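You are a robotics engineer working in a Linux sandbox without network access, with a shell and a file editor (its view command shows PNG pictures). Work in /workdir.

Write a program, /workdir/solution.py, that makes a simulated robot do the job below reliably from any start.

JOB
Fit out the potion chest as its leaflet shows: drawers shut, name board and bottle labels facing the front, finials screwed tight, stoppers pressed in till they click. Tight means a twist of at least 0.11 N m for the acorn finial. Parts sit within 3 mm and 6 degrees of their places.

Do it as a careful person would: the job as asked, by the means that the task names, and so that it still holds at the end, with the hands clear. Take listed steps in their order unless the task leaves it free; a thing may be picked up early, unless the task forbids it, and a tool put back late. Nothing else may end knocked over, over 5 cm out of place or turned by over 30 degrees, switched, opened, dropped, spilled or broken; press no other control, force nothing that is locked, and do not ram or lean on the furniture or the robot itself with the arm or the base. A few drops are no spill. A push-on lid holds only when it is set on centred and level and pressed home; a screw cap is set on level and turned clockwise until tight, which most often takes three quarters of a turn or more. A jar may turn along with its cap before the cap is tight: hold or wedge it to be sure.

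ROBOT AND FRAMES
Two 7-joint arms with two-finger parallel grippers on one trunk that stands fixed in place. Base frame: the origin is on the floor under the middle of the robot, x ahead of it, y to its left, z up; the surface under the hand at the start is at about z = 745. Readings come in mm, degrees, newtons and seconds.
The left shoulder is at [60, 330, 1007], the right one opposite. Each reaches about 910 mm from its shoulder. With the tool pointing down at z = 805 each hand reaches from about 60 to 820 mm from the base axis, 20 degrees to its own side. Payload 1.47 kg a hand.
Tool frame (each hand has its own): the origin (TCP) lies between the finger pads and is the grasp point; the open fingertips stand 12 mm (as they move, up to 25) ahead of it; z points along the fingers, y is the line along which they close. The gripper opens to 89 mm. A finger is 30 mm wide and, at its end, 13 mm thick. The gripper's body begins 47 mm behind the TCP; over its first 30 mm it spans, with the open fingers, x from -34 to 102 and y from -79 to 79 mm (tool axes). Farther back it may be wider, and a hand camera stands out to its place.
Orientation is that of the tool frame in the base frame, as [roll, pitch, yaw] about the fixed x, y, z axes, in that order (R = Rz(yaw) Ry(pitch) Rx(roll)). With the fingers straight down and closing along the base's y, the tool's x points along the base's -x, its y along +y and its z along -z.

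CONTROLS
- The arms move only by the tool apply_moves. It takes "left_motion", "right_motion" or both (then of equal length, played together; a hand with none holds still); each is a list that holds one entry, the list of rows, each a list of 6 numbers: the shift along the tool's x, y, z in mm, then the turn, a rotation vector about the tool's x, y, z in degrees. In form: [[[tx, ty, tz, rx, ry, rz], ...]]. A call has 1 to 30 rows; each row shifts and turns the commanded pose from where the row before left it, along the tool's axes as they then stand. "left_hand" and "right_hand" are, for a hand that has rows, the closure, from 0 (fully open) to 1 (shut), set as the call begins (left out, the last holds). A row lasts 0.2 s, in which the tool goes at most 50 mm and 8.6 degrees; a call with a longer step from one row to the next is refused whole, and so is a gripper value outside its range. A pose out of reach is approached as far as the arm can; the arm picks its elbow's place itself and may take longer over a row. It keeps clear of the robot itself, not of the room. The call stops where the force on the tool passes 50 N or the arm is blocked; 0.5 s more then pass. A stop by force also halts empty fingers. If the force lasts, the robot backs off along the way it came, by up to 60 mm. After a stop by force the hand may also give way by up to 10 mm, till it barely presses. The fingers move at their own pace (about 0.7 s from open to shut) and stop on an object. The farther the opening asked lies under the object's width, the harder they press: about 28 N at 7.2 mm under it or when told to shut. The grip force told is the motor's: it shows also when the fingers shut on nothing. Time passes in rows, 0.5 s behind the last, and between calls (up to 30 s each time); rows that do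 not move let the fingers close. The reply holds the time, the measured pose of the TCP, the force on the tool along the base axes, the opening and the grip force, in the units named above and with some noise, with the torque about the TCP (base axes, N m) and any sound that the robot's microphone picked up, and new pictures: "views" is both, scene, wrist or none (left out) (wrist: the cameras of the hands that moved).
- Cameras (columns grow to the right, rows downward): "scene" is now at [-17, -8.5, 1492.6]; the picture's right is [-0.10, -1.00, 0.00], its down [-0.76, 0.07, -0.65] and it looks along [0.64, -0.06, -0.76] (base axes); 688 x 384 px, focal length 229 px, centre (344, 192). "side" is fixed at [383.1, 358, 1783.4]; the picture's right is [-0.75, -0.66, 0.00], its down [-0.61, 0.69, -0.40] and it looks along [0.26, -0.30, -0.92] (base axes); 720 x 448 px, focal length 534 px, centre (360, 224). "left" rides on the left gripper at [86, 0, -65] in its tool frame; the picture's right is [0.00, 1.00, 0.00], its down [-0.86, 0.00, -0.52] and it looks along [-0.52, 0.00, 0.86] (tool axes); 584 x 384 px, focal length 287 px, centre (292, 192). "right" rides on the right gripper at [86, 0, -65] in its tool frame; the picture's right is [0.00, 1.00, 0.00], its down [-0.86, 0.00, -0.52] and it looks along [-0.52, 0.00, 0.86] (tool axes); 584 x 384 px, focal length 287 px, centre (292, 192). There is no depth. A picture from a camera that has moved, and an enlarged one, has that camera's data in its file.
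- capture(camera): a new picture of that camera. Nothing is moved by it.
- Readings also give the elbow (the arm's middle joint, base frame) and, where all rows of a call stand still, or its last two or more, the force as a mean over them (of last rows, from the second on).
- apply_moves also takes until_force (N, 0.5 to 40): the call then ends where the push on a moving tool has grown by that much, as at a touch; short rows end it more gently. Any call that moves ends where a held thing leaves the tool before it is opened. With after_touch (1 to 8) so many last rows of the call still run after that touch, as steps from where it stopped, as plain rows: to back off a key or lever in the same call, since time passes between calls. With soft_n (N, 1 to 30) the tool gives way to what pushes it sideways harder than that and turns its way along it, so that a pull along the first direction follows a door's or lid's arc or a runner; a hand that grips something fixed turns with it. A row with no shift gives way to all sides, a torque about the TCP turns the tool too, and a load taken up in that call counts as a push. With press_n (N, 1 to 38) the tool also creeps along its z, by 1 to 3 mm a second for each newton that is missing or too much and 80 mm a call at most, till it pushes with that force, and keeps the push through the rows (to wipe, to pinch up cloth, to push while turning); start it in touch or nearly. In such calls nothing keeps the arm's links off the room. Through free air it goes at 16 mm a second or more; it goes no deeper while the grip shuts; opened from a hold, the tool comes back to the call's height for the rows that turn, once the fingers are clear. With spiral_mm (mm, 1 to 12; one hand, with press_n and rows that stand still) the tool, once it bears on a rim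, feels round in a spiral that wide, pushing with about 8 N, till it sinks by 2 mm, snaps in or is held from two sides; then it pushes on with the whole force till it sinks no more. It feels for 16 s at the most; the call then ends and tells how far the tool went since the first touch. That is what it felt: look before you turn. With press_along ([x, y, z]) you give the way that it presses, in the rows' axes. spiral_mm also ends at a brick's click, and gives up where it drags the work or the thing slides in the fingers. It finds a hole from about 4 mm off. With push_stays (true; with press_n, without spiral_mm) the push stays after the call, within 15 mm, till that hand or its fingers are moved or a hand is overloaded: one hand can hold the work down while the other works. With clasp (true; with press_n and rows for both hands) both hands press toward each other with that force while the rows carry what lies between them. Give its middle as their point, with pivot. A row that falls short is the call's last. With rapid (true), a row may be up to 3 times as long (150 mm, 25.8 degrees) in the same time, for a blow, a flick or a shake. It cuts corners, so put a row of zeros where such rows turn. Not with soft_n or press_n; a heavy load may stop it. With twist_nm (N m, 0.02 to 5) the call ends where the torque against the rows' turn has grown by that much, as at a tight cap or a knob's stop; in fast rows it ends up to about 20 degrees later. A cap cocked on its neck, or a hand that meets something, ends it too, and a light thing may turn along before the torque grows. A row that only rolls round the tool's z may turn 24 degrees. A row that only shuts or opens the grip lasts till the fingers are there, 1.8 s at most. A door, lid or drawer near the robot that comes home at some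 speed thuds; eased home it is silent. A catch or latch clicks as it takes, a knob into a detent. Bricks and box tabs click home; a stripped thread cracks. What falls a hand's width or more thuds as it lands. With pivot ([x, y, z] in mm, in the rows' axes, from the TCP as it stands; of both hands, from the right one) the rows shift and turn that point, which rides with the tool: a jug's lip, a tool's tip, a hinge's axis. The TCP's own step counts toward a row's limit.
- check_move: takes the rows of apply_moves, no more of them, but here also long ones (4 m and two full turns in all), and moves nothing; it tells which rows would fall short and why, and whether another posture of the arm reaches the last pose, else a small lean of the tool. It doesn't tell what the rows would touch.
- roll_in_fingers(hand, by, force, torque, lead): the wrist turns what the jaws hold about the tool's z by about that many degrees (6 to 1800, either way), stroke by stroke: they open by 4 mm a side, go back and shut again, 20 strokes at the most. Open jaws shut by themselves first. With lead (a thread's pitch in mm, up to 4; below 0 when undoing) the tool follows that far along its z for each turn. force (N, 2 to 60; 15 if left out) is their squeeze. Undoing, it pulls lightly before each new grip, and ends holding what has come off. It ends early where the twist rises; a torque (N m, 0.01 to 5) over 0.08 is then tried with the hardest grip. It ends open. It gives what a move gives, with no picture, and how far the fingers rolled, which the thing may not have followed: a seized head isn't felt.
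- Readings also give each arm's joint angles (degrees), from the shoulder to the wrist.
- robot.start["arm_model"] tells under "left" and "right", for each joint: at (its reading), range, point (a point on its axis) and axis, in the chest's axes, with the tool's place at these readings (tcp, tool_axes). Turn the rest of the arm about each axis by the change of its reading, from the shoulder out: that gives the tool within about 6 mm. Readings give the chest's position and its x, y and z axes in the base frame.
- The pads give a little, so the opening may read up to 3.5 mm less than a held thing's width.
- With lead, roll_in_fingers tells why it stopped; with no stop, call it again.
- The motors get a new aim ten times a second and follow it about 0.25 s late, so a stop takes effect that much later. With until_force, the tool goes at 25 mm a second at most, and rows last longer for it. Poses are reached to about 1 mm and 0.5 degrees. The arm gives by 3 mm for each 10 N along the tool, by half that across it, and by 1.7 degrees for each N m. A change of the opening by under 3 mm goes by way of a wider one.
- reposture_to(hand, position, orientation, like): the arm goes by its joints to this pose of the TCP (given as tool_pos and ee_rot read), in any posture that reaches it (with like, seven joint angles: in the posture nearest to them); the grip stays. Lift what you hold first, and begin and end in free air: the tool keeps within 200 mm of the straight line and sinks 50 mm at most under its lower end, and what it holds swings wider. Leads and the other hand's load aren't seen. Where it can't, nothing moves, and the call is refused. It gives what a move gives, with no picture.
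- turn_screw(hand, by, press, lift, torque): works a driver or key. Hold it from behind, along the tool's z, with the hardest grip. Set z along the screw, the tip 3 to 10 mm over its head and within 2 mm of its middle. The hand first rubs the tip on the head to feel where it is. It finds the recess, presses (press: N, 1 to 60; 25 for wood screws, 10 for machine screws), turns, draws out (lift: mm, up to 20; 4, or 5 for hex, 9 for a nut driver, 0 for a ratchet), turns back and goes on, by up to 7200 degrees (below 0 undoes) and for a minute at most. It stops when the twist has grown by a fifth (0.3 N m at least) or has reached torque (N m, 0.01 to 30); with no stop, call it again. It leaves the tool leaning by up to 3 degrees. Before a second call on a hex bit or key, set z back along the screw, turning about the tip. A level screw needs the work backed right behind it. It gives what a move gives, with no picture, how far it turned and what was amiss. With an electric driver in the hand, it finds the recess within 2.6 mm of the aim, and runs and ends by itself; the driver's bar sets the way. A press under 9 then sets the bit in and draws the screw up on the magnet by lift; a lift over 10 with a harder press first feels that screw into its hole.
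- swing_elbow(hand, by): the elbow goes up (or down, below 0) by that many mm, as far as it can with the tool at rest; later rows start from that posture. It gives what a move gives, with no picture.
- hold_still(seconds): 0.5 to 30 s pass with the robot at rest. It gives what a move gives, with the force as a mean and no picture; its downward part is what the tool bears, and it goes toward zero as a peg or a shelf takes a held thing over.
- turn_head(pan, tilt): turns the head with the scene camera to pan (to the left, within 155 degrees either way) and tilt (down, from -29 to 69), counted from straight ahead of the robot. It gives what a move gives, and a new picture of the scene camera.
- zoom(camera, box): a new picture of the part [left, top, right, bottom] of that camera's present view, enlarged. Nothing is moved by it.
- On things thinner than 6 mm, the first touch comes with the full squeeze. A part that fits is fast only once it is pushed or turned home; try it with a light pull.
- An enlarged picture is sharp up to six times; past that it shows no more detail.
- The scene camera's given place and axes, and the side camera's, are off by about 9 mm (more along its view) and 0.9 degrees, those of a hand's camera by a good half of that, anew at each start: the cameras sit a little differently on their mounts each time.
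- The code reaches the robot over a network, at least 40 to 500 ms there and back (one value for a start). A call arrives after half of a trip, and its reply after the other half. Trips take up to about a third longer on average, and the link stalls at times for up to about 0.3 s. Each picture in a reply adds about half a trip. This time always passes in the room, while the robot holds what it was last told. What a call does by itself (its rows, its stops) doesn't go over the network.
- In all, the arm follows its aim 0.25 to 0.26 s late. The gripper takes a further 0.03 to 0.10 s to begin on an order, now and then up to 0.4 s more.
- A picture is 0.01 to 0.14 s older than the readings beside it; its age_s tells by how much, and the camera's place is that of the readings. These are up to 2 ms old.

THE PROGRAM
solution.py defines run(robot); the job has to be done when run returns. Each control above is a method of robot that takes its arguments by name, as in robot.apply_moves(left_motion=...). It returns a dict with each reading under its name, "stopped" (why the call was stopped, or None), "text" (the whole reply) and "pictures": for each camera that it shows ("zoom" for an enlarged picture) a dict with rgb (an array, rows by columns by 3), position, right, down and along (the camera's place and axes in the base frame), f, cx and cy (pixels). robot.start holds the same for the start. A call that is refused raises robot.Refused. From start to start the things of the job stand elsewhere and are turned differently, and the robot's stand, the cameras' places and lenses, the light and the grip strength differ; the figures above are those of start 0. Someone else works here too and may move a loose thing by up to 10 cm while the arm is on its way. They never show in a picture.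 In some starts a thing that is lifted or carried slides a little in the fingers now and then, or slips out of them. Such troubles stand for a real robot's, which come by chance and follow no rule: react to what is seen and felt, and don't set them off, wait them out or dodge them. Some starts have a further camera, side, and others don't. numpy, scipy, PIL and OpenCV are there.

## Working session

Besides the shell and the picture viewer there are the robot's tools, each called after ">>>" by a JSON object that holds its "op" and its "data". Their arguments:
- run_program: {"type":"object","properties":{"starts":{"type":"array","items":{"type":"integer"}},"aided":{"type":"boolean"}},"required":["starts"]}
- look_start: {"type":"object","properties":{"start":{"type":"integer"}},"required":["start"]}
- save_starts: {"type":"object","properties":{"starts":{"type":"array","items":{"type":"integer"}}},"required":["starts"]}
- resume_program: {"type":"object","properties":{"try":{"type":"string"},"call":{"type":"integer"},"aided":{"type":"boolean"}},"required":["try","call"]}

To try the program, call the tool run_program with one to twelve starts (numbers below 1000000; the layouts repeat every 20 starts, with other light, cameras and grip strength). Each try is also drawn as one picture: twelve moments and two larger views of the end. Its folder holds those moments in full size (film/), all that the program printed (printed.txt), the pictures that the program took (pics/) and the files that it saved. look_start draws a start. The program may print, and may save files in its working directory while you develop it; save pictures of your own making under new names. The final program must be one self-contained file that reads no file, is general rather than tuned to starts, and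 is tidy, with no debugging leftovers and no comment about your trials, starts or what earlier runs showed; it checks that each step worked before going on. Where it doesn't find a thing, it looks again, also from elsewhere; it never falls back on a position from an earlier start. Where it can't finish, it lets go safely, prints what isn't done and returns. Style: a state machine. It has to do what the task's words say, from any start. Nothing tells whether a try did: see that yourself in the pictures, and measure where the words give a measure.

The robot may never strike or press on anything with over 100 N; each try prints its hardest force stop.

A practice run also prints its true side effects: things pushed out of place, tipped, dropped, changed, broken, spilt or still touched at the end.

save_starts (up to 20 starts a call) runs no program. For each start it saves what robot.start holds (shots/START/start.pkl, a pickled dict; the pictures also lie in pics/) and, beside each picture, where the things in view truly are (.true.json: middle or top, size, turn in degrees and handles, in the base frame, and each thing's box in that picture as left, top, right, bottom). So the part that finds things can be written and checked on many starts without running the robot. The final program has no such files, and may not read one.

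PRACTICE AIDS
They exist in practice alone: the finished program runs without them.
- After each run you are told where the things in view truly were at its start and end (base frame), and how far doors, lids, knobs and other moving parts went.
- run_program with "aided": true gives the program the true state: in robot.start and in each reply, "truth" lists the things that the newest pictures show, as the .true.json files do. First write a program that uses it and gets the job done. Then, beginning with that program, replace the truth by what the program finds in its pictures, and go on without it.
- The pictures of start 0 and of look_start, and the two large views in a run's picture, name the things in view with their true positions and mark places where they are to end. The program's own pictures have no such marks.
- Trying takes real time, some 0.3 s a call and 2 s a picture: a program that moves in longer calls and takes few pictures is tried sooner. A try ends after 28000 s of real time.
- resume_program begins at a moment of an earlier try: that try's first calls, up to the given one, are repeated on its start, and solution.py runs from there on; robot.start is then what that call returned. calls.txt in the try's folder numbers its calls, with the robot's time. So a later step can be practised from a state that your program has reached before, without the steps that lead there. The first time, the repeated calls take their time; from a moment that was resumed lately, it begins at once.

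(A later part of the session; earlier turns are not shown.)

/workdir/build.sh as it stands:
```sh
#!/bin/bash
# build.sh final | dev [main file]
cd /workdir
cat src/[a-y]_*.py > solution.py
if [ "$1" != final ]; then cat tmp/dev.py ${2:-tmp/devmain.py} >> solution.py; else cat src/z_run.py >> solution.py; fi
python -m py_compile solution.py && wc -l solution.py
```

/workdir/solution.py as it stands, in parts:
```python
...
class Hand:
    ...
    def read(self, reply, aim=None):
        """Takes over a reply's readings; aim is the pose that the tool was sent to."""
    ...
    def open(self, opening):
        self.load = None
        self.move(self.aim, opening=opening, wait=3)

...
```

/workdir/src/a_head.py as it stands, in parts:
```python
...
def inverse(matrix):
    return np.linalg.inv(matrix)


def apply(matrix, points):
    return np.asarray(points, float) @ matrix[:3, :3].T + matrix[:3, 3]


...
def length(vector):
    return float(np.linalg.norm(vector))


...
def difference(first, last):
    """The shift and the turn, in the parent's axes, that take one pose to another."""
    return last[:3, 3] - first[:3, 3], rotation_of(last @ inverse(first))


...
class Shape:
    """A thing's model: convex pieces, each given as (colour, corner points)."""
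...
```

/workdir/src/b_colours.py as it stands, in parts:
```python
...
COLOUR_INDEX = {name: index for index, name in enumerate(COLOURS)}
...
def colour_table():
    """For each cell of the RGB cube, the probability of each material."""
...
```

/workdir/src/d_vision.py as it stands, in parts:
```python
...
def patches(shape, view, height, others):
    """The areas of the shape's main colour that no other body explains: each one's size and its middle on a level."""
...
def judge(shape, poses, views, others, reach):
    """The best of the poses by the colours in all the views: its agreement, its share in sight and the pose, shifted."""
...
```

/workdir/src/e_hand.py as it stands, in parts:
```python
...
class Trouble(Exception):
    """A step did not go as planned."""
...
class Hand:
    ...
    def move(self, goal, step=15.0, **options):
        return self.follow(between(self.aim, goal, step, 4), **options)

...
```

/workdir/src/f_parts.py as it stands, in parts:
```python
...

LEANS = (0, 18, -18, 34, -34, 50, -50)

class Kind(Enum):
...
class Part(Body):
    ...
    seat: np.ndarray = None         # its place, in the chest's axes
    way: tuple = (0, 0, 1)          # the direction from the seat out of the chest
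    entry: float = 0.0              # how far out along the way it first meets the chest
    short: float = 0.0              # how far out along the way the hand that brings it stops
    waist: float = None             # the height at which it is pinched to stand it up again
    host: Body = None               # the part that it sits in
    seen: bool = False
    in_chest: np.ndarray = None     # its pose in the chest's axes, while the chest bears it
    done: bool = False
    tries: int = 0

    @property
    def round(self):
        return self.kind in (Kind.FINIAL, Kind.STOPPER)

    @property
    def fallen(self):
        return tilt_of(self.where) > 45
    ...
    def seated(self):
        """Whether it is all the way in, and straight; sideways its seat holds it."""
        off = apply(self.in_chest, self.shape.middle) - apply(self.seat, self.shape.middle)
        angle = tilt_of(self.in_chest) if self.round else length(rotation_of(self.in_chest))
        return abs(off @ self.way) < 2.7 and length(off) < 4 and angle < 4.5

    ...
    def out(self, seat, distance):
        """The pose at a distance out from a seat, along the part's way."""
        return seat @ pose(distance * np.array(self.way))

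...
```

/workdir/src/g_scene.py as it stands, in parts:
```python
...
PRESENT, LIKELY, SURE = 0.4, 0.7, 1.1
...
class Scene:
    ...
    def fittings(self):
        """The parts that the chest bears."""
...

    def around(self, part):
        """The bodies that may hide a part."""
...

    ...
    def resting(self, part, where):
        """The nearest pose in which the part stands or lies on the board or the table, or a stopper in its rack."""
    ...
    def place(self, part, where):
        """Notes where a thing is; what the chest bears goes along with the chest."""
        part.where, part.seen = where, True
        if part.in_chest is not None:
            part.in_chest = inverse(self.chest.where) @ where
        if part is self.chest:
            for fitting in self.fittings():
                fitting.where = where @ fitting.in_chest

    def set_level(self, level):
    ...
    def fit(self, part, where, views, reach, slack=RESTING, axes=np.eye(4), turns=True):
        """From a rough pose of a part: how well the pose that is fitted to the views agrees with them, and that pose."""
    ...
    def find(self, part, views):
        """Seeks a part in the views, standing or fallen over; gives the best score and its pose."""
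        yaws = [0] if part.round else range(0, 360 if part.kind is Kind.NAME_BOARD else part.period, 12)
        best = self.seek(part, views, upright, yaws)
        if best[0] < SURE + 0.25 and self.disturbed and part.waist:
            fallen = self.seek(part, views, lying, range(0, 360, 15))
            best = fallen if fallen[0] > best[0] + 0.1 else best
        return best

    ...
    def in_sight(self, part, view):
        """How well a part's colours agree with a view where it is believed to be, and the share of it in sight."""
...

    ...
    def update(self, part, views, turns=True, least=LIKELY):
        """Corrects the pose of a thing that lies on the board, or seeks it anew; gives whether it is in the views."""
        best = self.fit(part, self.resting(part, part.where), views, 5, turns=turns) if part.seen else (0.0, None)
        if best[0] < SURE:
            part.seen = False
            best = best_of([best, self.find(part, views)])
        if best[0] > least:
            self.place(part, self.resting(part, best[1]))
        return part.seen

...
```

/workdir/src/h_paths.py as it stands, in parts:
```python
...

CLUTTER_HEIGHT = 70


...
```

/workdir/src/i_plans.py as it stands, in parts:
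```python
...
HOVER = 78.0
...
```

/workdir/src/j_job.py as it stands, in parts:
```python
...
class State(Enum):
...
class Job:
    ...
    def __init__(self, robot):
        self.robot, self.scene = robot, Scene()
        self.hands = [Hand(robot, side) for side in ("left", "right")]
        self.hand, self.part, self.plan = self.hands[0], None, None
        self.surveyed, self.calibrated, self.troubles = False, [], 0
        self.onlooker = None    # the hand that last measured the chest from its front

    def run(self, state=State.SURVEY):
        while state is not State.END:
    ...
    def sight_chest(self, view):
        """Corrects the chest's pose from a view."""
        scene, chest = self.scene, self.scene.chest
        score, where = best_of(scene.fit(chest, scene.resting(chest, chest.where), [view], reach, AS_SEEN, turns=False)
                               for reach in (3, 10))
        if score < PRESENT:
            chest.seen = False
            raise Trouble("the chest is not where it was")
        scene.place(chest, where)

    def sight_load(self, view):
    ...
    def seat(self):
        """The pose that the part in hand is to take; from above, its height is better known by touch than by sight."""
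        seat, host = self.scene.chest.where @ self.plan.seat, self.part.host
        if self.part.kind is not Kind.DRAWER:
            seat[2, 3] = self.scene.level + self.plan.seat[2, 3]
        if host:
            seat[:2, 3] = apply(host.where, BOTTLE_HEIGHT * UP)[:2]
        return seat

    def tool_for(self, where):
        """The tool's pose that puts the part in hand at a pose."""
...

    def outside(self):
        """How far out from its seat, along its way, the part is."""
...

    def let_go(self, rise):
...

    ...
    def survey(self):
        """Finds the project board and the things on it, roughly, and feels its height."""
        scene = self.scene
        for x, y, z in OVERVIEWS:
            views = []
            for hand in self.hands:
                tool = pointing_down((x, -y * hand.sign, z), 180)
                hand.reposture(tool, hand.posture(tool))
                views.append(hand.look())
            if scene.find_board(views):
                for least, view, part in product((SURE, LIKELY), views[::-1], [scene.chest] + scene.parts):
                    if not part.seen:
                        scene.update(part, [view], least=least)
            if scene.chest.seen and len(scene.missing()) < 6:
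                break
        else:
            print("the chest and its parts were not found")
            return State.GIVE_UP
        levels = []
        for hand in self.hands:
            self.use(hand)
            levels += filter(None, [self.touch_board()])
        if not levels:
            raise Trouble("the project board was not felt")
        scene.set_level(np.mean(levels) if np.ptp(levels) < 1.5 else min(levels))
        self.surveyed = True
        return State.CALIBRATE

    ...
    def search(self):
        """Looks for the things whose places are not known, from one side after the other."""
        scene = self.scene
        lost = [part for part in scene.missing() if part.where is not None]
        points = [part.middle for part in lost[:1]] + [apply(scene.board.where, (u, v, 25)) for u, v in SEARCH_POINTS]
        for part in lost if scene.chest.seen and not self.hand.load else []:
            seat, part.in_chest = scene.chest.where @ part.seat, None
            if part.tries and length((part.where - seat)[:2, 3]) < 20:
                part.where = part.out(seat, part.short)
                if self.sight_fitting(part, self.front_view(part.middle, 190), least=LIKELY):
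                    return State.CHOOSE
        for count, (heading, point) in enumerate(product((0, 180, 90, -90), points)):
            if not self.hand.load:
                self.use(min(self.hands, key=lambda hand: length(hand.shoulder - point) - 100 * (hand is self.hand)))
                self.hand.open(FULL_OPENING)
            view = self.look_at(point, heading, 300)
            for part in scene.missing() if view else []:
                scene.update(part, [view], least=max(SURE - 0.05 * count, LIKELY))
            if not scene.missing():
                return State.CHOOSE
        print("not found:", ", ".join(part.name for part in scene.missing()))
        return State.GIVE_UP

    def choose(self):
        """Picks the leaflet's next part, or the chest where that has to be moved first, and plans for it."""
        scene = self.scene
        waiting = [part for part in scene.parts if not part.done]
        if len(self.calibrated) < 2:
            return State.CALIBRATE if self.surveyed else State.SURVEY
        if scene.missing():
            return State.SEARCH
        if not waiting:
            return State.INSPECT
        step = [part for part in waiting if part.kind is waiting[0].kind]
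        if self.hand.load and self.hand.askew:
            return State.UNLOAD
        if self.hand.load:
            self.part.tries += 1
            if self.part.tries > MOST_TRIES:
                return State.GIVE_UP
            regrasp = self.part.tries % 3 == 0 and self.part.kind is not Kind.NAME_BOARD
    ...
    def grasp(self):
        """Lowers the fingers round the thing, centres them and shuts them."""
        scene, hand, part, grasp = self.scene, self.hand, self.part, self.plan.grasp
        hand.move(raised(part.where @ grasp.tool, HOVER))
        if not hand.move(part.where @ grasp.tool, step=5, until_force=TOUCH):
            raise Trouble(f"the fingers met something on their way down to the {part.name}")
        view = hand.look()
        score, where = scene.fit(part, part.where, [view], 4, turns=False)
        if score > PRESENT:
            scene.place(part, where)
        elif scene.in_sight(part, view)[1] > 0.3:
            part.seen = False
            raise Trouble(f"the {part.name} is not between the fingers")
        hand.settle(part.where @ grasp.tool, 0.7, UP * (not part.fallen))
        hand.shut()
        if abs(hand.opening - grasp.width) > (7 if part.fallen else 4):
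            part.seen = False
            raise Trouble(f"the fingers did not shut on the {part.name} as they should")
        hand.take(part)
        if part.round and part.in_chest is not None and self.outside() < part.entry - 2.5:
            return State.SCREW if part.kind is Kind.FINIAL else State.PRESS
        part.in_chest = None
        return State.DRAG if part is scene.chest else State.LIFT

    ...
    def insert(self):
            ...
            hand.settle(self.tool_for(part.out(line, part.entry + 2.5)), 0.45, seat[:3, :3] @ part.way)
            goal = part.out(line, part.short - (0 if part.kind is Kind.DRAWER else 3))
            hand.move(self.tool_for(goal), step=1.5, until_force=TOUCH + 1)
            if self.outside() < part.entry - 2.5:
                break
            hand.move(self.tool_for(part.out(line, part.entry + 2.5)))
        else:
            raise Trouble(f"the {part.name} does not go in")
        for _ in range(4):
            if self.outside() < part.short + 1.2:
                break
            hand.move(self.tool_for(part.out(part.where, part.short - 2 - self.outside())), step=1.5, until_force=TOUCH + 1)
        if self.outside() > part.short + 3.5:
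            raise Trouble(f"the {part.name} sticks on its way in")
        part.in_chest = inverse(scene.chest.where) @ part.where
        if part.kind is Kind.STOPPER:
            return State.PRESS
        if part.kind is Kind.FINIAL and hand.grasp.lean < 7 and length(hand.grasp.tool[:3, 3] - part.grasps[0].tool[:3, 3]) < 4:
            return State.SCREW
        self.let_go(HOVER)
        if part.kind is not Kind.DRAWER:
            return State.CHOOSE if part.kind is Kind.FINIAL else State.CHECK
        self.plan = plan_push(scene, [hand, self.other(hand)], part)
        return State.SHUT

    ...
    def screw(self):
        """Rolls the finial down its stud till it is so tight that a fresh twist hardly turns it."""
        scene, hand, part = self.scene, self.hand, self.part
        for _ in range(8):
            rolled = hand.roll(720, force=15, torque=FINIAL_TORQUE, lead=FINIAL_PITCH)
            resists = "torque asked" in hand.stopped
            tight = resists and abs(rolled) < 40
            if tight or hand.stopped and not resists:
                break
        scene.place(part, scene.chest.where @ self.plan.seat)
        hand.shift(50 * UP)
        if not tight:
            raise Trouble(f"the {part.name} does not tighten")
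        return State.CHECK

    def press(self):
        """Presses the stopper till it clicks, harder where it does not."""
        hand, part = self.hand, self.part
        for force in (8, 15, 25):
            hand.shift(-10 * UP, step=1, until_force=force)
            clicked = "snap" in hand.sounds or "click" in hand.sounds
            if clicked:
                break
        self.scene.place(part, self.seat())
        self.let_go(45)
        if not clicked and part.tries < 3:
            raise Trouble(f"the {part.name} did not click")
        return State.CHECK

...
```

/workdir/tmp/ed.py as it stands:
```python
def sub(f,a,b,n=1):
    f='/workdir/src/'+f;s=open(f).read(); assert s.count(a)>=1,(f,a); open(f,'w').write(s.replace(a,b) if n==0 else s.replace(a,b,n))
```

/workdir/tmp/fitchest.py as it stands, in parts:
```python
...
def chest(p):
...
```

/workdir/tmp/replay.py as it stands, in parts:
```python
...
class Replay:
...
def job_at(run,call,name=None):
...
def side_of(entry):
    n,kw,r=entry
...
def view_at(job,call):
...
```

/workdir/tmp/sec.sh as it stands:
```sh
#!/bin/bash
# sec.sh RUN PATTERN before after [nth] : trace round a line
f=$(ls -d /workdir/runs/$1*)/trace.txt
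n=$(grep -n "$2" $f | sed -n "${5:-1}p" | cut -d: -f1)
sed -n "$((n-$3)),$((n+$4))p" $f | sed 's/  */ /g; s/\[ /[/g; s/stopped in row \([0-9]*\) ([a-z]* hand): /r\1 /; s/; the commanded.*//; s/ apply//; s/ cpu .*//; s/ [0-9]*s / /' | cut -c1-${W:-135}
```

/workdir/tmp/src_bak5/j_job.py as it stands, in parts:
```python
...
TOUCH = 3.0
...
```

```bash
cd /workdir; W=150 tmp/sec.sh 038_start131 "left finial is not between" 12 1 | cut -c1-140; W=150 tmp/sec.sh 038_start143 "teal bottle does not sit" 48 1 | grep -v "^[0-9]* \(repos \)\?[lr] "| cut -c1-140
```

```text
209 repos r [443.5 -67.4 923.3] F [0.3 -0.4 -0.2] w 39.5 J7 -24.1 
210 repos r [444. -67.7 863. ] F [-0.1 -0.6 -0.5] w 39.5 J7 -24.5 
211 capture right 
 fit left finial 1.41 [0.08 -0.5 -0. ] [0. -0. 1.65] @ [444.14 -67.18 770.67] 150.5
 in_sight teal bottle -0.03 0.71
 fit teal bottle 0.95 [-0.29 0.21 -0. ] [-0. 0. 8.81] @ [473.68 13.17 789.18] -110.9
== GRASP call 211 left finial right
212 r [444.3 -67.2 863.2] F [0.1 -0.3 -0.3] w 39.5 J7 -24.2 
213 r [443.4 -67.3 784.9] F [-0.2 0.2 0.1] w 39.5 J7 -23.5 3.0 
214 capture right 
 fit left finial -0.13 [-0.33 0.73 -0. ] [-0. -0. -0.67] @ [444.04 -67.97 770.67] 148.2
 in_sight left finial -0.40 1.00
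 TROUBLE the left finial is not between the fingers
== RECOVER call 214 left finial right
482 capture right [('teal potion ', [524.0, -33.0, 789.0], -118.0, 0)] 
 fit teal bottle 1.47 [-0.34 0.13 0. ] [0. -0. 11.48] @ [524.67 -32.34 789.01] -116.8
== LIFT call 487 teal bottle right
489 capture right [('teal potion ', [524.0, -33.0, 867.0], -118.0, 1)] 
 fit teal bottle 1.29 [-0.09 0.33 0. ] [0.24 -0.03 -1.14] @ [524.9 -33.41 867.11] -118.0
 fit teal bottle 1.33 [-0.06 0.26 0.19] [0.57 -0.24 -1.97] @ [524.83 -33.4 867.3 ] -118.8
 hold [-0.33 0.09 0. ] [0.03 -0.24 1.14] true-est [0.99 -0.04 0.1 ] 1 0
== ALIGN call 489 teal bottle right
494 capture right [('potions name', [615.0, -280.0, 931.0], -88.0, 0), ('teal potion ', [562.0, -257.0, 891.0], -89.0, 1)] 
 fit chest 1.24 [-0.26 -0.05 0.29] [0.03 0.01 0.16] @ [577. -280.75 854.79] -88.2
 fit chest 1.24 [-0.26 -0.05 0.29] [0.03 0.01 0.16] @ [577. -280.75 854.79] -88.2
 fit teal bottle 1.35 [-0.01 -0.06 -0. ] [0.07 -0.07 -0. ] @ [561.84 -256.4 891.11] -88.3
 fit teal bottle 1.38 [0.06 -0.14 0.13] [0.16 -0.35 -1.02] @ [561.77 -256.47 891.24] -89.3
 hold [0.06 0.01 0. ] [0.07 -0.07 0. ] true-est [-0.13 -0.61 0.11] 1 0
497 capture right [('potions name', [615.0, -280.0, 931.0], -88.0, 0), ('teal potion ', [561.0, -256.0, 871.0], -89.0, 1)] 
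 fit chest 1.21 [0.19 0.03 0.07] [0.06 0.03 0.01] @ [577.09 -280.93 854.57] -88.2
 fit chest 1.21 [0.19 0.04 0.07] [0.06 0.03 0.01] @ [577.09 -280.93 854.56] -88.2
 fit teal bottle 1.34 [0.02 0. 0. ] [-0. -0.07 -0.12] @ [561.24 -256.02 870.91] -88.4
 fit teal bottle 1.35 [0.03 -0.11 0.17] [0.11 -0.3 -0.8 ] @ [561.13 -256.04 871.08] -89.1
 hold [-0. -0.02 -0. ] [0.07 0.01 0.12] true-est [0.24 0.03 -0.09] 1 0
== INSERT call 497 teal bottle right
== CHECK call 501 teal bottle right
505 capture right 
 fit chest 1.35 [-0.19 -0.07 0.33] [0.21 -0.04 -0.08] @ [577.12 -280.7 854.83] -88.3
 fit chest 1.35 [-0.19 -0.07 0.33] [0.21 -0.04 -0.08] @ [577.12 -280.69 854.83] -88.3
 fit teal bottle 1.29 [0.69 0.14 0.06] [0.17 0.03 5.21] @ [562.18 -256.83 853.33] -83.1
 fit teal bottle 1.33 [0.48 0.02 -0.02] [0.65 -0.43 0.89] @ [562.38 -256.89 853.29] -87.2
 TROUBLE the teal bottle does not sit in its place
== RECOVER call 505 teal bottle right
```

```bash
cd /workdir/tmp; cat /tmp/bash_jobs.1000/1f1a056fd03b/stdout; ps aux --sort=-%cpu | head -4 | cut -c1-150; python - <<'EOF'
from ed import sub
sub('j_job.py','''        if score < PRESENT:
            chest.seen = False
            raise Trouble("the chest is not where it was")
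        scene.place(chest, where)
''','''        if score > PRESENT:
            scene.place(chest, where)
        elif scene.in_sight(chest, view)[1] > 0.1:
            chest.seen = False
            raise Trouble("the chest is not where it was")
''')
sub('g_scene.py','''        best = self.fit(part, self.resting(part, part.where), views, 5, turns=turns) if part.seen else (0.0, None)
''','''        part.seen |= part is self.chest and part.where is not None      # it has most likely stayed where it was
        best = self.fit(part, self.resting(part, part.where), views, 5, turns=turns) if part.seen else (0.0, None)
''')
sub('j_job.py','''        for count, (heading, point) in enumerate(product((0, 180, 90, -90), points)):
''','''        for heading, point in list(product((0, 180, 90, -90), points))[self.looks:]:
            least, self.looks = max(SURE - 0.05 * self.looks, LIKELY), self.looks + 1
''')
sub('j_job.py','least=max(SURE - 0.05 * count, LIKELY))','least=least)')
sub('j_job.py','''        self.onlooker = None    # the hand that last measured the chest from its front
''','''        self.onlooker = None    # the hand that last measured the chest from its front
        self.looks = 0          # how many viewpoints the present search has tried
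''')
sub('j_job.py','''            return State.SEARCH
        if not waiting:''','''            return State.SEARCH
        self.looks = 0
        if not waiting:''')
sub('j_job.py','''        for _ in range(4):
            if self.outside() < part.short + 1.2:
                break
            hand.move(self.tool_for(part.out(part.where, part.short - 2 - self.outside())), step=1.5, until_force=TOUCH + 1)
        if self.outside() > part.short + 3.5:
            raise Trouble(f"the {part.name} sticks on its way in")
        part.in_chest = inverse(scene.chest.where) @ part.where
        if part.kind is Kind.STOPPER:
            return State.PRESS
        if part.kind is Kind.FINIAL and hand.grasp.lean < 7 and length(hand.grasp.tool[:3, 3] - part.grasps[0].tool[:3, 3]) < 4:
            return State.SCREW
        self.let_go(HOVER)
        if part.kind is not Kind.DRAWER:
            return State.CHOOSE if part.kind is Kind.FINIAL else State.CHECK
''','''        for _ in range(4):
            if self.outside() < part.short + 1.2:
                break
            hand.move(self.tool_for(part.out(part.where, part.short - 2 - self.outside())), step=1.5, until_force=TOUCH + 1)
        regrasp = part.round and (hand.grasp.lean > 7 or length((hand.grasp.tool - part.grasps[0].tool)[:3, 3]) > 4)
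        if self.outside() > part.short + 3.5 and not regrasp:
            raise Trouble(f"the {part.name} sticks on its way in")
        part.in_chest = inverse(scene.chest.where) @ part.where
        if part.round and not regrasp:
            return State.SCREW if part.kind is Kind.FINIAL else State.PRESS
        self.let_go(HOVER)
        if part.kind is not Kind.DRAWER:
            return State.CHOOSE if regrasp else State.CHECK
''')
sub('j_job.py','''        if not clicked and part.tries < 3:
            raise Trouble(f"the {part.name} did not click")
''','''        if not clicked and not part.pressed:
            part.pressed = True
            raise Trouble(f"the {part.name} did not click")
''')
sub('f_parts.py','''    done: bool = False
''','''    pressed: bool = False           # whether it has been pressed hard, without a click
    done: bool = False
''')
sub('f_parts.py','''        return abs(off @ self.way) < 2.7 and''','''        return abs(off @ self.way) < (1.8 if self.host else 2.7) and''')
EOF
```

```text
USER       PID %CPU %MEM    VSZ   RSS TTY      STAT START   TIME COMMAND
root         1  0.6  0.3  68396 13512 ?        S<Ll 16:35   2:52 /process_api --firecracker-init --addr 0.0.0.0:2024 --max-ws-buffer-size 32768 --bloc
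```

```bash
cd /workdir/tmp; python - <<'EOF'
from ed import sub
sub('j_job.py','''        self.let_go(HOVER)
        if part.kind is not Kind.DRAWER:
            return State.CHOOSE if regrasp else State.CHECK
''','''        self.let_go(HOVER)
        if regrasp:
            scene.place(part, part.out(seat, min(self.outside(), part.short + 2.5)))
            return State.CHOOSE
        if part.kind is Kind.BOTTLE:
            return State.CHECK
''')
EOF
cat > t37.py <<'EOF'
from replay import *
job,st=job_at('038_start148',591,'SEARCH');sc=job.scene;c=sc.chest;W=c.where
for n in (595,598,602,608):
    v=view_at(job,n);c.seen=False;c.where=W;a=sc.update(c,[v],least=SURE)
    c.seen=False;s,w=sc.find(c,[v]);print(n,a,s,w is not None and difference(W,w),judge(c.shape,[W],[v],sc.around(c),0)[:2],[(round(s,2),p.round()) for s,p in patches(c.shape,v,854,sc.around(c))])
EOF
python t37.py; cat /tmp/bash_jobs.1000/1f1a056fd03b/stdout
```

```text
595 True 0.0 False (np.float64(0.21643938124179837), np.float64(0.9455337524414062)) [(np.float64(0.38), array([492., -99., 854.]))]
598 True 0.0 False (np.float64(0.23894523084163666), np.float64(0.7139830589294434)) [(np.float64(0.15), array([441., -80., 854.])), (np.float64(0.15), array([ 723., -277.,  854.]))]
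602 True 0.0 False (np.float64(0.13569048047065735), np.float64(0.3664596378803253)) []
608 True 0.0 False (np.float64(0.1904762089252472), np.float64(0.7697228193283081)) [(np.float64(0.21), array([462., -91., 854.]))]
```

```bash
cd /workdir/tmp; sed -n '/^class Shape/,/^def /p' ../src/a_head.py ../src/b_colours.py ../src/c_models.py | head -90; sed -n 1,30p ../src/a_head.py; cat /tmp/bash_jobs.1000/1f1a056fd03b/stdout
```

```text
class Shape:
    """A thing's model: convex pieces, each given as (colour, corner points)."""

    def __init__(self, pieces, spacing=1.5):
        self.colours = [COLOUR_INDEX[colour] for colour, _ in pieces]
        self.corners = np.vstack([points for _, points in pieces])
        self.low, self.high = self.corners.min(0), self.corners.max(0)
        self.middle = (self.low + self.high) / 2
        self.radius = np.linalg.norm(self.corners - self.middle, axis=1).max()
        self.hulls = [ConvexHull(points) for _, points in pieces]
        self.planes = [np.unique(np.round(hull.equations, 5), axis=0) for hull in self.hulls]
        self.balls = [(hull.points.mean(0), np.linalg.norm(hull.points - hull.points.mean(0), axis=1).max())
                      for hull in self.hulls]
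        self.spacing = spacing

    @cached_property
    def edges(self):
        """Rows of a point on an edge, the edge's direction and the normals of its two faces."""
        rows = []
        for hull in self.hulls:
            normals = hull.equations[:, :3]
            for face, neighbours in enumerate(hull.neighbors):
                for opposite, other in enumerate(neighbours):
                    if other > face and normals[face] @ normals[other] < 0.9999:
                        start, end = hull.points[np.delete(hull.simplices[face], opposite)]
                        count = round(length(end - start) / self.spacing)
                        rows += [(start + (end - start) * (i + 0.5) / count, unit(end - start),
                                  normals[face], normals[other]) for i in range(count)]
        return np.array(rows)

    @cached_property
    def cloud(self):
        """Points all over the surface, for checking clearances."""
        points, gap = [], 2 * self.spacing
        for hull in self.hulls:
            for triangle in hull.points[hull.simplices]:
                count = int(np.linalg.norm(triangle - np.roll(triangle, 1, 0), axis=1).max() / gap) + 1
                i, j = np.triu_indices(count + 1)
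                points.append(np.c_[i, j - i, count - j] / count @ triangle)
        points = np.vstack(points)
        return points[np.unique(np.floor(points / gap), axis=0, return_index=True)[1]]

    def cast(self, where, origin, rays):
        """For unit rays from an origin: the distance, colour and normal of what each hits first."""
        origin, rays = apply(inverse(where), origin), rays @ where[:3, :3]
        depth, colour, normal = np.full(len(rays), np.inf), np.full(len(rays), -1), np.zeros((len(rays), 3))
        for planes, (centre, radius), paint in zip(self.planes, self.balls, self.colours):
            towards = centre - origin
            near = np.flatnonzero(towards @ towards - (rays @ towards) ** 2 < radius ** 2)
            slope = rays[near] @ planes[:, :3].T + 1e-12
            crossing = -(planes[:, :3] @ origin + planes[:, 3]) / slope
            entries = np.where(slope < 0, crossing, -np.inf)
            entry = entries.max(1, initial=0.0)
            hit = (entry < np.where(slope > 0, crossing, np.inf).min(1)) & (entry < depth[near])
            depth[near[hit]], colour[near[hit]] = entry[hit], paint
            normal[near[hit]] = planes[entries[hit].argmax(1), :3]
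        return depth, colour, normal


# ------------------------------------------------------------------- colours

# Each material's shades, as hue, saturation and log brightness, each followed by its
# spread, in a picture that is balanced so that the project board shows as BOARD_RGB.
BOARD_RGB = np.array([190.0, 158.0, 104.0])
COLOURS = {
    "board": [(38, 1.5, 0.44, 0.03, 0.05, 0.14), (38, 1.5, 0.46, 0.03, -0.03, 0.14),
              (37, 1.5, 0.47, 0.03, -0.23, 0.23)],
    "grey": [(55, 4.4, 0.09, 0.03, -0.13, 0.14), (48, 1.5, 0.10, 0.03, -0.14, 0.14)],
    "black": [(52, 6.4, 0.23, 0.05, -1.29, 0.24), (44, 1.5, 0.38, 0.06, -1.53, 0.14),
              (40, 1.5, 0.24, 0.04, -1.64, 0.35)],
    "wood": [(32, 1.5, 0.55, 0.06, -0.35, 0.15), (34, 1.5, 0.44, 0.05, -0.53, 0.18),
             (34, 1.5, 0.52, 0.03, -0.64, 0.14), (32, 1.5, 0.58, 0.08, -0.76, 0.25)],
    "green": [(80, 1.5, 0.37, 0.03, -0.82, 0.14), (73, 4.7, 0.41, 0.03, -1.12, 0.16),
              (76, 4.5, 0.46, 0.04, -1.70, 0.52)],
    "cream": [(43, 1.9, 0.32, 0.03, 0.04, 0.18), (39, 1.7, 0.37, 0.03, -0.27, 0.17),
              (38, 1.5, 0.45, 0.04, -0.67, 0.33)],
    "pink": [(3, 2.0, 0.39, 0.03, -0.10, 0.27), (11, 3.6, 0.53, 0.03, -0.61, 0.15),
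             (9, 3.8, 0.58, 0.03, -0.98, 0.23)],
    "blue": [(213, 1.5, 0.35, 0.05, -0.39, 0.25), (216, 1.5, 0.37, 0.10, -1.39, 0.44),
             (214, 1.5, 0.18, 0.06, -1.43, 0.32), (276, 68.8, 0.10, 0.03, -1.55, 0.28)],
    "gold": [(40, 1.5, 0.78, 0.05, -0.04, 0.25), (37, 1.5, 0.88, 0.04, -0.41, 0.15)],
    "purple": [(292, 5.7, 0.36, 0.07, -0.69, 0.21), (350, 13.5, 0.30, 0.03, -0.87, 0.25),
               (313, 12.5, 0.33, 0.06, -0.88, 0.23), (16, 7.5, 0.38, 0.04, -0.92, 0.31)],
    "teal": [(166, 2.8, 0.51, 0.07, -0.57, 0.22), (154, 6.3, 0.39, 0.05, -0.74, 0.25),
             (113, 21.3, 0.27, 0.03, -0.91, 0.20), (68, 15.6, 0.34, 0.04, -0.95, 0.27)],
    "orange": [(25, 2.0, 0.74, 0.08, -0.21, 0.26), (25, 1.5, 0.79, 0.03, -0.44, 0.23)],
    "red": [(7, 4.0, 0.59, 0.10, -0.28, 0.23), (3, 2.4, 0.66, 0.06, -0.37, 0.22),
            (12, 3.7, 0.69, 0.03, -0.62, 0.16), (20, 4.2, 0.63, 0.04, -0.63, 0.23)],
    "cork": [(25, 1.5, 0.47, 0.06, -0.55, 0.14), (25, 1.5, 0.54, 0.05, -0.77, 0.15),
             (26, 1.5, 0.64, 0.04, -1.10, 0.22)],
"""Fits out the potion chest as its leaflet shows.

The order is the leaflet's: drawers, name board, finials, bottles, stoppers.
Things are found by fitting models of them to the hand cameras' pictures, and
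a state machine (class Job) takes each part from where it lies to its place.

Lengths are in mm, angles in degrees, forces in N.  A pose is a 4 x 4 matrix.
The chest's axes are x to the right, y to the back and z up, seen from its
front; every part has the same axes when it sits in its place.
"""
from dataclasses import dataclass, field
from enum import Enum, auto
from functools import cached_property, lru_cache
from itertools import chain, product

import cv2
import numpy as np
from scipy.spatial import ConvexHull
from scipy.spatial.distance import cdist
from scipy.spatial.transform import Rotation


# ------------------------------------------------------------------ geometry

UP = np.array([0.0, 0.0, 1.0])


def pose(place=(0, 0, 0), turn=(0, 0, 0)):
    """The pose with this origin and this rotation vector."""
    matrix = np.eye(4)
```

```bash
cd /workdir/tmp; python - <<'EOF'
from ed import sub
sub('a_head.py','''        self.colours = [COLOUR_INDEX[colour] for colour, _ in pieces]
''','''        self.pieces, self.colours = pieces, [COLOUR_INDEX[colour] for colour, _ in pieces]
''')
sub('a_head.py','import dataclass, field','import dataclass, field, replace')
sub('g_scene.py','''        yaws = [0] if part.round else''','''        if part is self.chest:
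            fitted = [(colour, apply(rider.in_chest, points)) for rider in self.fittings() for colour, points in rider.shape.pieces]
            part = replace(part, shape=Shape(part.shape.pieces + fitted, part.shape.spacing))
        yaws = [0] if part.round else''')
EOF
time python t37.py | cut -c1-150; cat /tmp/bash_jobs.1000/1f1a056fd03b/stdout
```

```text
595 True 0.0 False (np.float64(0.21643938124179837), np.float64(0.9455337524414062)) [(np.float64(0.38), array([492., -99., 854.]))]
598 True 0.0 False (np.float64(0.23894523084163666), np.float64(0.7139830589294434)) [(np.float64(0.15), array([441., -80., 854.])), (np.float64(0.15)
602 True 0.0 False (np.float64(0.13569048047065735), np.float64(0.3664596378803253)) []
608 True 0.0 False (np.float64(0.1904762089252472), np.float64(0.7697228193283081)) [(np.float64(0.21), array([462., -91., 854.]))]
real	0m16.998s
user	0m12.518s
sys	0m4.109s
```

```bash
cd /workdir/tmp; cat > t38.py <<'EOF'
from replay import *
job,st=job_at('038_start148',591,'SEARCH');sc=job.scene;c=sc.chest;W=c.where
fitted = [(colour, apply(rider.in_chest, points)) for rider in sc.fittings() for colour, points in rider.shape.pieces]
S=Shape(c.shape.pieces+fitted,3)
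J=judge
def judge(*a):
    r=J(*a);print('   j',round(r[0],2),round(r[1],2),[x.round() for x in difference(W,r[2])]);return r
ims=[]
for n in (595,608):
    v=view_at(job,n);c.seen=False;print(n);judge(S,[W],[v],sc.around(c),0);print(sc.find(c,[v])[0])
    ims.append(np.hstack([np.uint8(v.image.clip(0,255))[...,::-1],cv2.cvtColor(np.uint8(255*colour_table()[v.cells,c.shape.colours[0]]),cv2.COLOR_GRAY2BGR)]))
cv2.imwrite('pic.png',np.vstack(ims))
EOF
python t38.py;  cat /tmp/bash_jobs.1000/1f1a056fd03b/stdout
```

```text
595
   j 0.69 0.71 [array([0., 0., 0.]), array([0., 0., 0.])]
0.0
608
   j 0.49 0.61 [array([0., 0., 0.]), array([0., 0., 0.])]
0.0
{'A': np.float64(0.08), 'B': np.float64(0.08), 'Bs': np.float64(0.14), 'C': np.float64(0.08), 'Cs': np.float64(0.14), 'CsT': np.float64(0.2), 'As': np.float64(0.14)}
```

View /workdir/tmp/pic.png

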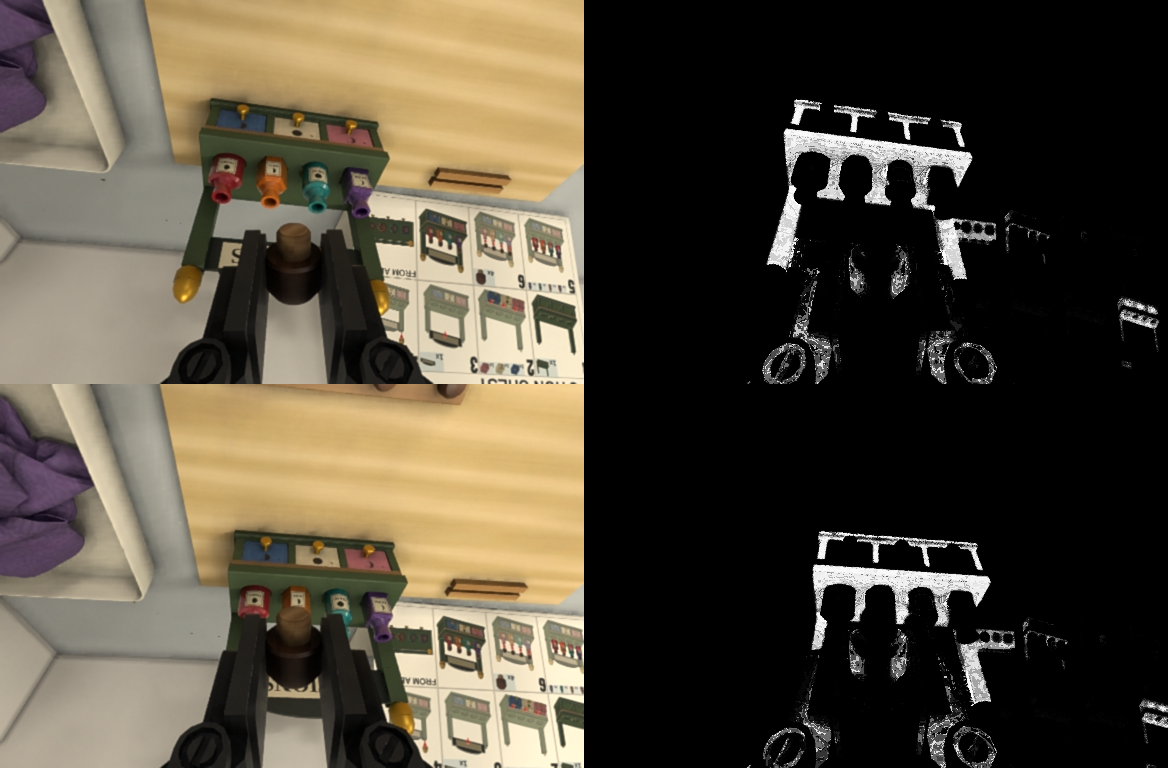

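```bash
cd /workdir/tmp; python - <<'EOF'
from ed import sub
sub('f_parts.py','LEANS = (0, 18, -18, 34, -34, 50, -50)','LEANS = (0, 18, -18, 34, -34)')
EOF
sed -i 's/^ims=\[\]/import lib;lib.judge=judge;ims=[]/' t38.py; python t38.py
```

```text
595
   j 0.69 0.71 [array([0., 0., 0.]), array([0., 0., 0.])]
   j -0.04 0.72 [array([-1.,  2., -1.]), array([0., 0., 7.])]
   j 0.05 0.71 [array([-1.,  1., -1.]), array([ 0.,  0., -5.])]
0.0
608
   j 0.49 0.61 [array([0., 0., 0.]), array([0., 0., 0.])]
   j -0.41 0.12 [array([314.,   9.,  -1.]), array([ 0.,  0., -5.])]
   j -0.22 0.2 [array([222., -29., -10.]), array([   0.,    0., -161.])]
0.0
```

```bash
cd /workdir/tmp; python - <<'EOF'
from ed import sub
sub('g_scene.py','''            fitted = [(colour, apply(rider.in_chest, points)) for rider in self.fittings() for colour, points in rider.shape.pieces]
''','''            fitted = [(colour, apply(rider.in_chest, points)) for rider in self.fittings()
                      for colour, points in rider.shape.pieces if colour != "gold"]
''')
EOF
python t38.py; cat > t39.py <<'EOF'
from replay import *
import re
for run in ('038_start136','038_start133','038_start145'):
  R=Replay(run)
  for n,st,S in R.states:
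    if st=='SEARCH' and n>100:
        job,_=job_at(run,n,st);sc=job.scene;c=sc.chest;W=c.where
        k=next(k for k in range(n+1,n+12) if side_of(R.log[k-1]));v=view_at(job,k);c.seen=False;t=time.time();s,w=sc.find(c,[v])
        print(run,k,len(sc.fittings()),round(judge(c.shape,[W],[v],sc.around(c),0)[1],2),round(s,2),w is not None and [x.round(1) for x in difference(W,w)],round(time.time()-t))
EOF
python t39.py
```

```text
595
   j 0.69 0.71 [array([0., 0., 0.]), array([0., 0., 0.])]
   j -0.07 0.72 [array([ 1.,  1., -1.]), array([ 0.,  0., -5.])]
   j 0.14 0.72 [array([ 1.,  1., -1.]), array([ 0.,  0., -5.])]
0.0
608
   j 0.49 0.61 [array([0., 0., 0.]), array([0., 0., 0.])]
   j -0.34 0.48 [array([179., -50.,  -1.]), array([  0.,   0., -89.])]
   j -0.15 0.17 [array([178., -27., -10.]), array([   0.,   -0., -173.])]
0.0
038_start136 307 5 0.71 1.34 [array([ 1.4, -0.5, -0.2]), array([-0., -0.,  0.])] 5
038_start136 489 9 0.93 0.0 False 4
038_start136 580 12 0.97 1.38 [array([-0.1, -0.1, -0.2]), array([ 0. ,  0.1, -0. ])] 3
038_start136 613 12 1.0 0.0 False 5
038_start136 637 12 0.42 0.0 False 0
038_start133 228 4 0.84 1.45 [array([0.4, 0.1, 0.1]), array([ 0. , -0. ,  0.3])] 2
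038_start133 344 6 0.76 1.37 [array([ 0.4, -1.3,  0.2]), array([-0.1, -0. , -0.3])] 4
038_start133 489 10 0.89 1.37 [array([ 0.4, -0.2, -0.2]), array([-0.1,  0.1, -0.3])] 3
038_start133 605 14 0.91 1.33 [array([-0. , -0. , -0.2]), array([-0. , -0.1,  0. ])] 4
038_start145 302 5 0.87 1.36 [array([ 1.8, -0.9, -0.2]), array([-0. , -0.1, -0.2])] 2
038_start145 405 7 0.67 1.4 [array([ 0.1, -0.6, -0.2]), array([0.1, 0.1, 0.1])] 3
038_start145 575 11 1.0 0.0 False 4
038_start145 681 14 0.95 1.35 [array([-0. ,  0.2, -0.3]), array([-0.1, -0.1, -0.1])] 4
```

```bash
cd /workdir/tmp; python - <<'EOF'
from ed import sub
sub('j_job.py','''        seat, host = self.scene.chest.where @ self.plan.seat, self.part.host
        if self.part.kind is not Kind.DRAWER:
            seat[2, 3] = self.scene.level + self.plan.seat[2, 3]
''','''        in_chest = self.part.seat if self.plan.seat is None else self.plan.seat
        seat, host = self.scene.chest.where @ in_chest, self.part.host
        if self.part.kind is not Kind.DRAWER:
            seat[2, 3] = self.scene.level + in_chest[2, 3]
''')
sub('j_job.py','scene.place(part, scene.chest.where @ self.plan.seat)','scene.place(part, self.seat())')
sub('h_paths.py','CLUTTER_HEIGHT = 70\n','CLUTTER_HEIGHT = 70     # how high unknown things on the table are taken to be\n')
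EOF
cd ..; ./build.sh final; python -m pyflakes solution.py 2>&1 | head -3; python -m pycodestyle --version 2>&1 | head -1; awk 'length>120{print FILENAME":"FNR": "length}' src/*.py | wc -l;  awk 'length>120{print FILENAME":"FNR": "$0}' src/*.py | sed 's/^src\///' | cut -c1-175; python - <<'EOF'
import ast,re
src=open('/workdir/solution.py').read();t=ast.parse(src)
names=set()
for n in ast.walk(t):
    if isinstance(n,(ast.FunctionDef,ast.ClassDef)): names.add(n.name)
    if isinstance(n,ast.Name) and isinstance(n.ctx,ast.Store): names.add(n.id)
    if isinstance(n,ast.Attribute) and isinstance(n.ctx,ast.Store): names.add(n.attr)
    if isinstance(n,ast.alias): names.add(n.asname or n.name)
    if isinstance(n,ast.arg): names.add(n.arg)
print([n for n in names if len(re.findall(r'\b'+n+r'\b',src))<2])
for f in ast.walk(t):
    if isinstance(f,ast.FunctionDef):
        st={n.id for n in ast.walk(f) if isinstance(n,ast.Name) and isinstance(n.ctx,ast.Store)}|{a.arg for a in f.args.args}
        ld={n.id for n in ast.walk(f) if isinstance(n,ast.Name) and isinstance(n.ctx,ast.Load)}
        if st-ld-{'_'}: print(f.name,st-ld-{'_'})
EOF
```

```text
2190 solution.py
python3.13: No module named pyflakes
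python3.13: No module named pycodestyle
34
c_models.py:34:             box(28.65, 37.6, BAY_FRONT, BAY_BACK, BAY_FLOOR, ceiling), box(94.9, 106, BAY_FRONT, BAY_BACK, BAY_FLOOR, ceiling),
c_models.py:94:     leaflet = Shape([("grey", np.vstack([box(-480, 40, 200, 420, -9, 0), box(-480, 40, 290, 330, 0, 260)]))], spacing=6.0)
c_models.py:106:     one_side = [(-FINGER_HALF, FINGER_HALF, inner, inner + 13, tip - 32, tip), (-18, 18, inner, inner + 22, tip - 50, tip - 32),
d_vision.py:205:             row[:, 6 * index:6 * index + 6] = np.c_[push @ frame, np.radians(np.cross(world - body.middle, push) @ frame)]
d_vision.py:243:     """The best of the poses by the colours in all the views: its agreement, its share in sight and the pose, shifted."""
e_hand.py:55:         return np.vstack([np.linspace(apply(tool, (0, 0, -WRIST_BACK)), points[5], 3), np.linspace(points[5], points[3], 9)])
e_hand.py:133:             self.read(self.robot.reposture_to(hand=self.side, position=tool[:3, 3].tolist(), orientation=angles.tolist(),
e_hand.py:164:             if length(shift - 0.8 * (shift @ way) * way) < tolerance + 0.04 * attempt and length(turn) < 0.6 + 0.06 * attempt:
f_parts.py:100:                 grasps.append(Grasp(inverse(self.where) @ tool @ pose((-shift, 0, bite - fingertip_reach(width))), width, True))
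f_parts.py:127:               for x in (POST_X, -POST_X) for grasp in pinches((x, POST_Y, 146 - abs(lean) / 3), width, 10, yaws, [lean])]
f_parts.py:140:                       grasps=[grasp for lean in (0, 15, -15) for x, z in ((0, 43), (30, 41), (-30, 41), (50, 38), (-50, 38))
g_scene.py:66:             clouds.append(apply(self.chest.where, list(product(range(-210, 211, 15), range(-150, 151, 15), [STUD_TOP + 25]))))
g_scene.py:127:         """From a rough pose of a part: how well the pose that is fitted to the views agrees with them, and that pose."""
g_scene.py:136:         bodies = [Body(part.shape, spun(where, angle)) for angle in ((0, -10, 10) if part.period < 30 and tilt_of(where) < 45 else [0])]
g_scene.py:137:         share, body = best_of((refine([body], views, others, slack, axes, reach=2.5, passes=3)[0], body) for body in bodies)
g_scene.py:142:         firm, loose = (self.fit(part, where, [view], reach, slack, axes, turns) for where, reach, slack in (firm, loose))
h_paths.py:11:     return min(min(gap(frame, boxes, points), lowest(frame, boxes) - scene.ground(frame[:3, 3])) for frame, boxes in pieces)
i_plans.py:78:     """A plan to put a part, as it rests at a pose, on a free spot near a point, where one of the finishers can take it."""
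i_plans.py:105:         if grasp.rough or unusual and part.kind is not Kind.STOPPER or part.kind is Kind.FINIAL and grasp in part.spares:
i_plans.py:120:     plan = standers and plan_relay(scene, part, standers, finishers, upright(scene.board.where[:3, 3]), scene.chest.middle)
i_plans.py:150:             for rank, hand in enumerate(hands) for push in pinches(knob, 0, 7, [-90]) + pinches(knob, 0, 7, [90], [-15])]
i_plans.py:182:     return min((gap(part.out(where @ part.seat, part.entry + 6), bounds(part.shape), points) for part in drawers), default=np.inf)
i_plans.py:186:     """Whether the chest, fitted out at a pose, makes it no more than so much dearer to take the parts that lie about."""
i_plans.py:187:     points = apply(where, np.vstack([scene.chest.shape.cloud] + [apply(part.seat, part.shape.corners) for part in scene.parts]))
i_plans.py:208:             if joints is None or abs(joints[6] - (wrist or joints[6])) > 40 or taking(scene, hand, grasp, where, points) > 3:
i_plans.py:213:             options.append((cost - reached + 100 * may_tip, Plan(hand, grasp, scene.chest.where, spot=path[reached - 1])))
i_plans.py:229:     fit_to_stay = not must and drawer_room(scene, chest.where, points) > 3 and leaves_room(scene, chest.where, takers, 1.1)
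i_plans.py:248:     """For a part that cannot be fitted as things stand: what to move, the chest or a neighbour, and the plan for that."""
j_job.py:111:         for spot in chain(*(free_spots(scene, hand.shoulder + (400, 200 * hand.sign, 0), room)[::3] for room in (60, 42))):
j_job.py:118:                 felt = hand.move(tool, step=5, until_force=TOUCH) and not hand.shift(-45 * UP, step=2, until_force=TOUCH)
j_job.py:205:         score, where = self.scene.fit_either(part, view, (chest @ part.seat, 4, firm), (part.where, 7, loose), chest, turns)
j_job.py:308:             self.part, self.plan = next((entry for entry in plans if entry[1]), None) or make_room(scene, self.hands, step[0])
j_job.py:452:             hand.move(self.tool_for(part.out(part.where, part.short - 2 - self.outside())), step=1.5, until_force=TOUCH + 1)
j_job.py:567:         if part and part.way != (0, 0, 1) and gap(scene.chest.where, bounds(scene.chest.shape), apply(part.where, part.shape.corners)) < 5:
['lift', 'approach', 'recover', 'choose', 'finish', 'check', 'inspect', 'slot', 'set_down', 'screw', 'press', 'survey', 'insert', 'align', 'give_up']
colour_table {'column'}
```

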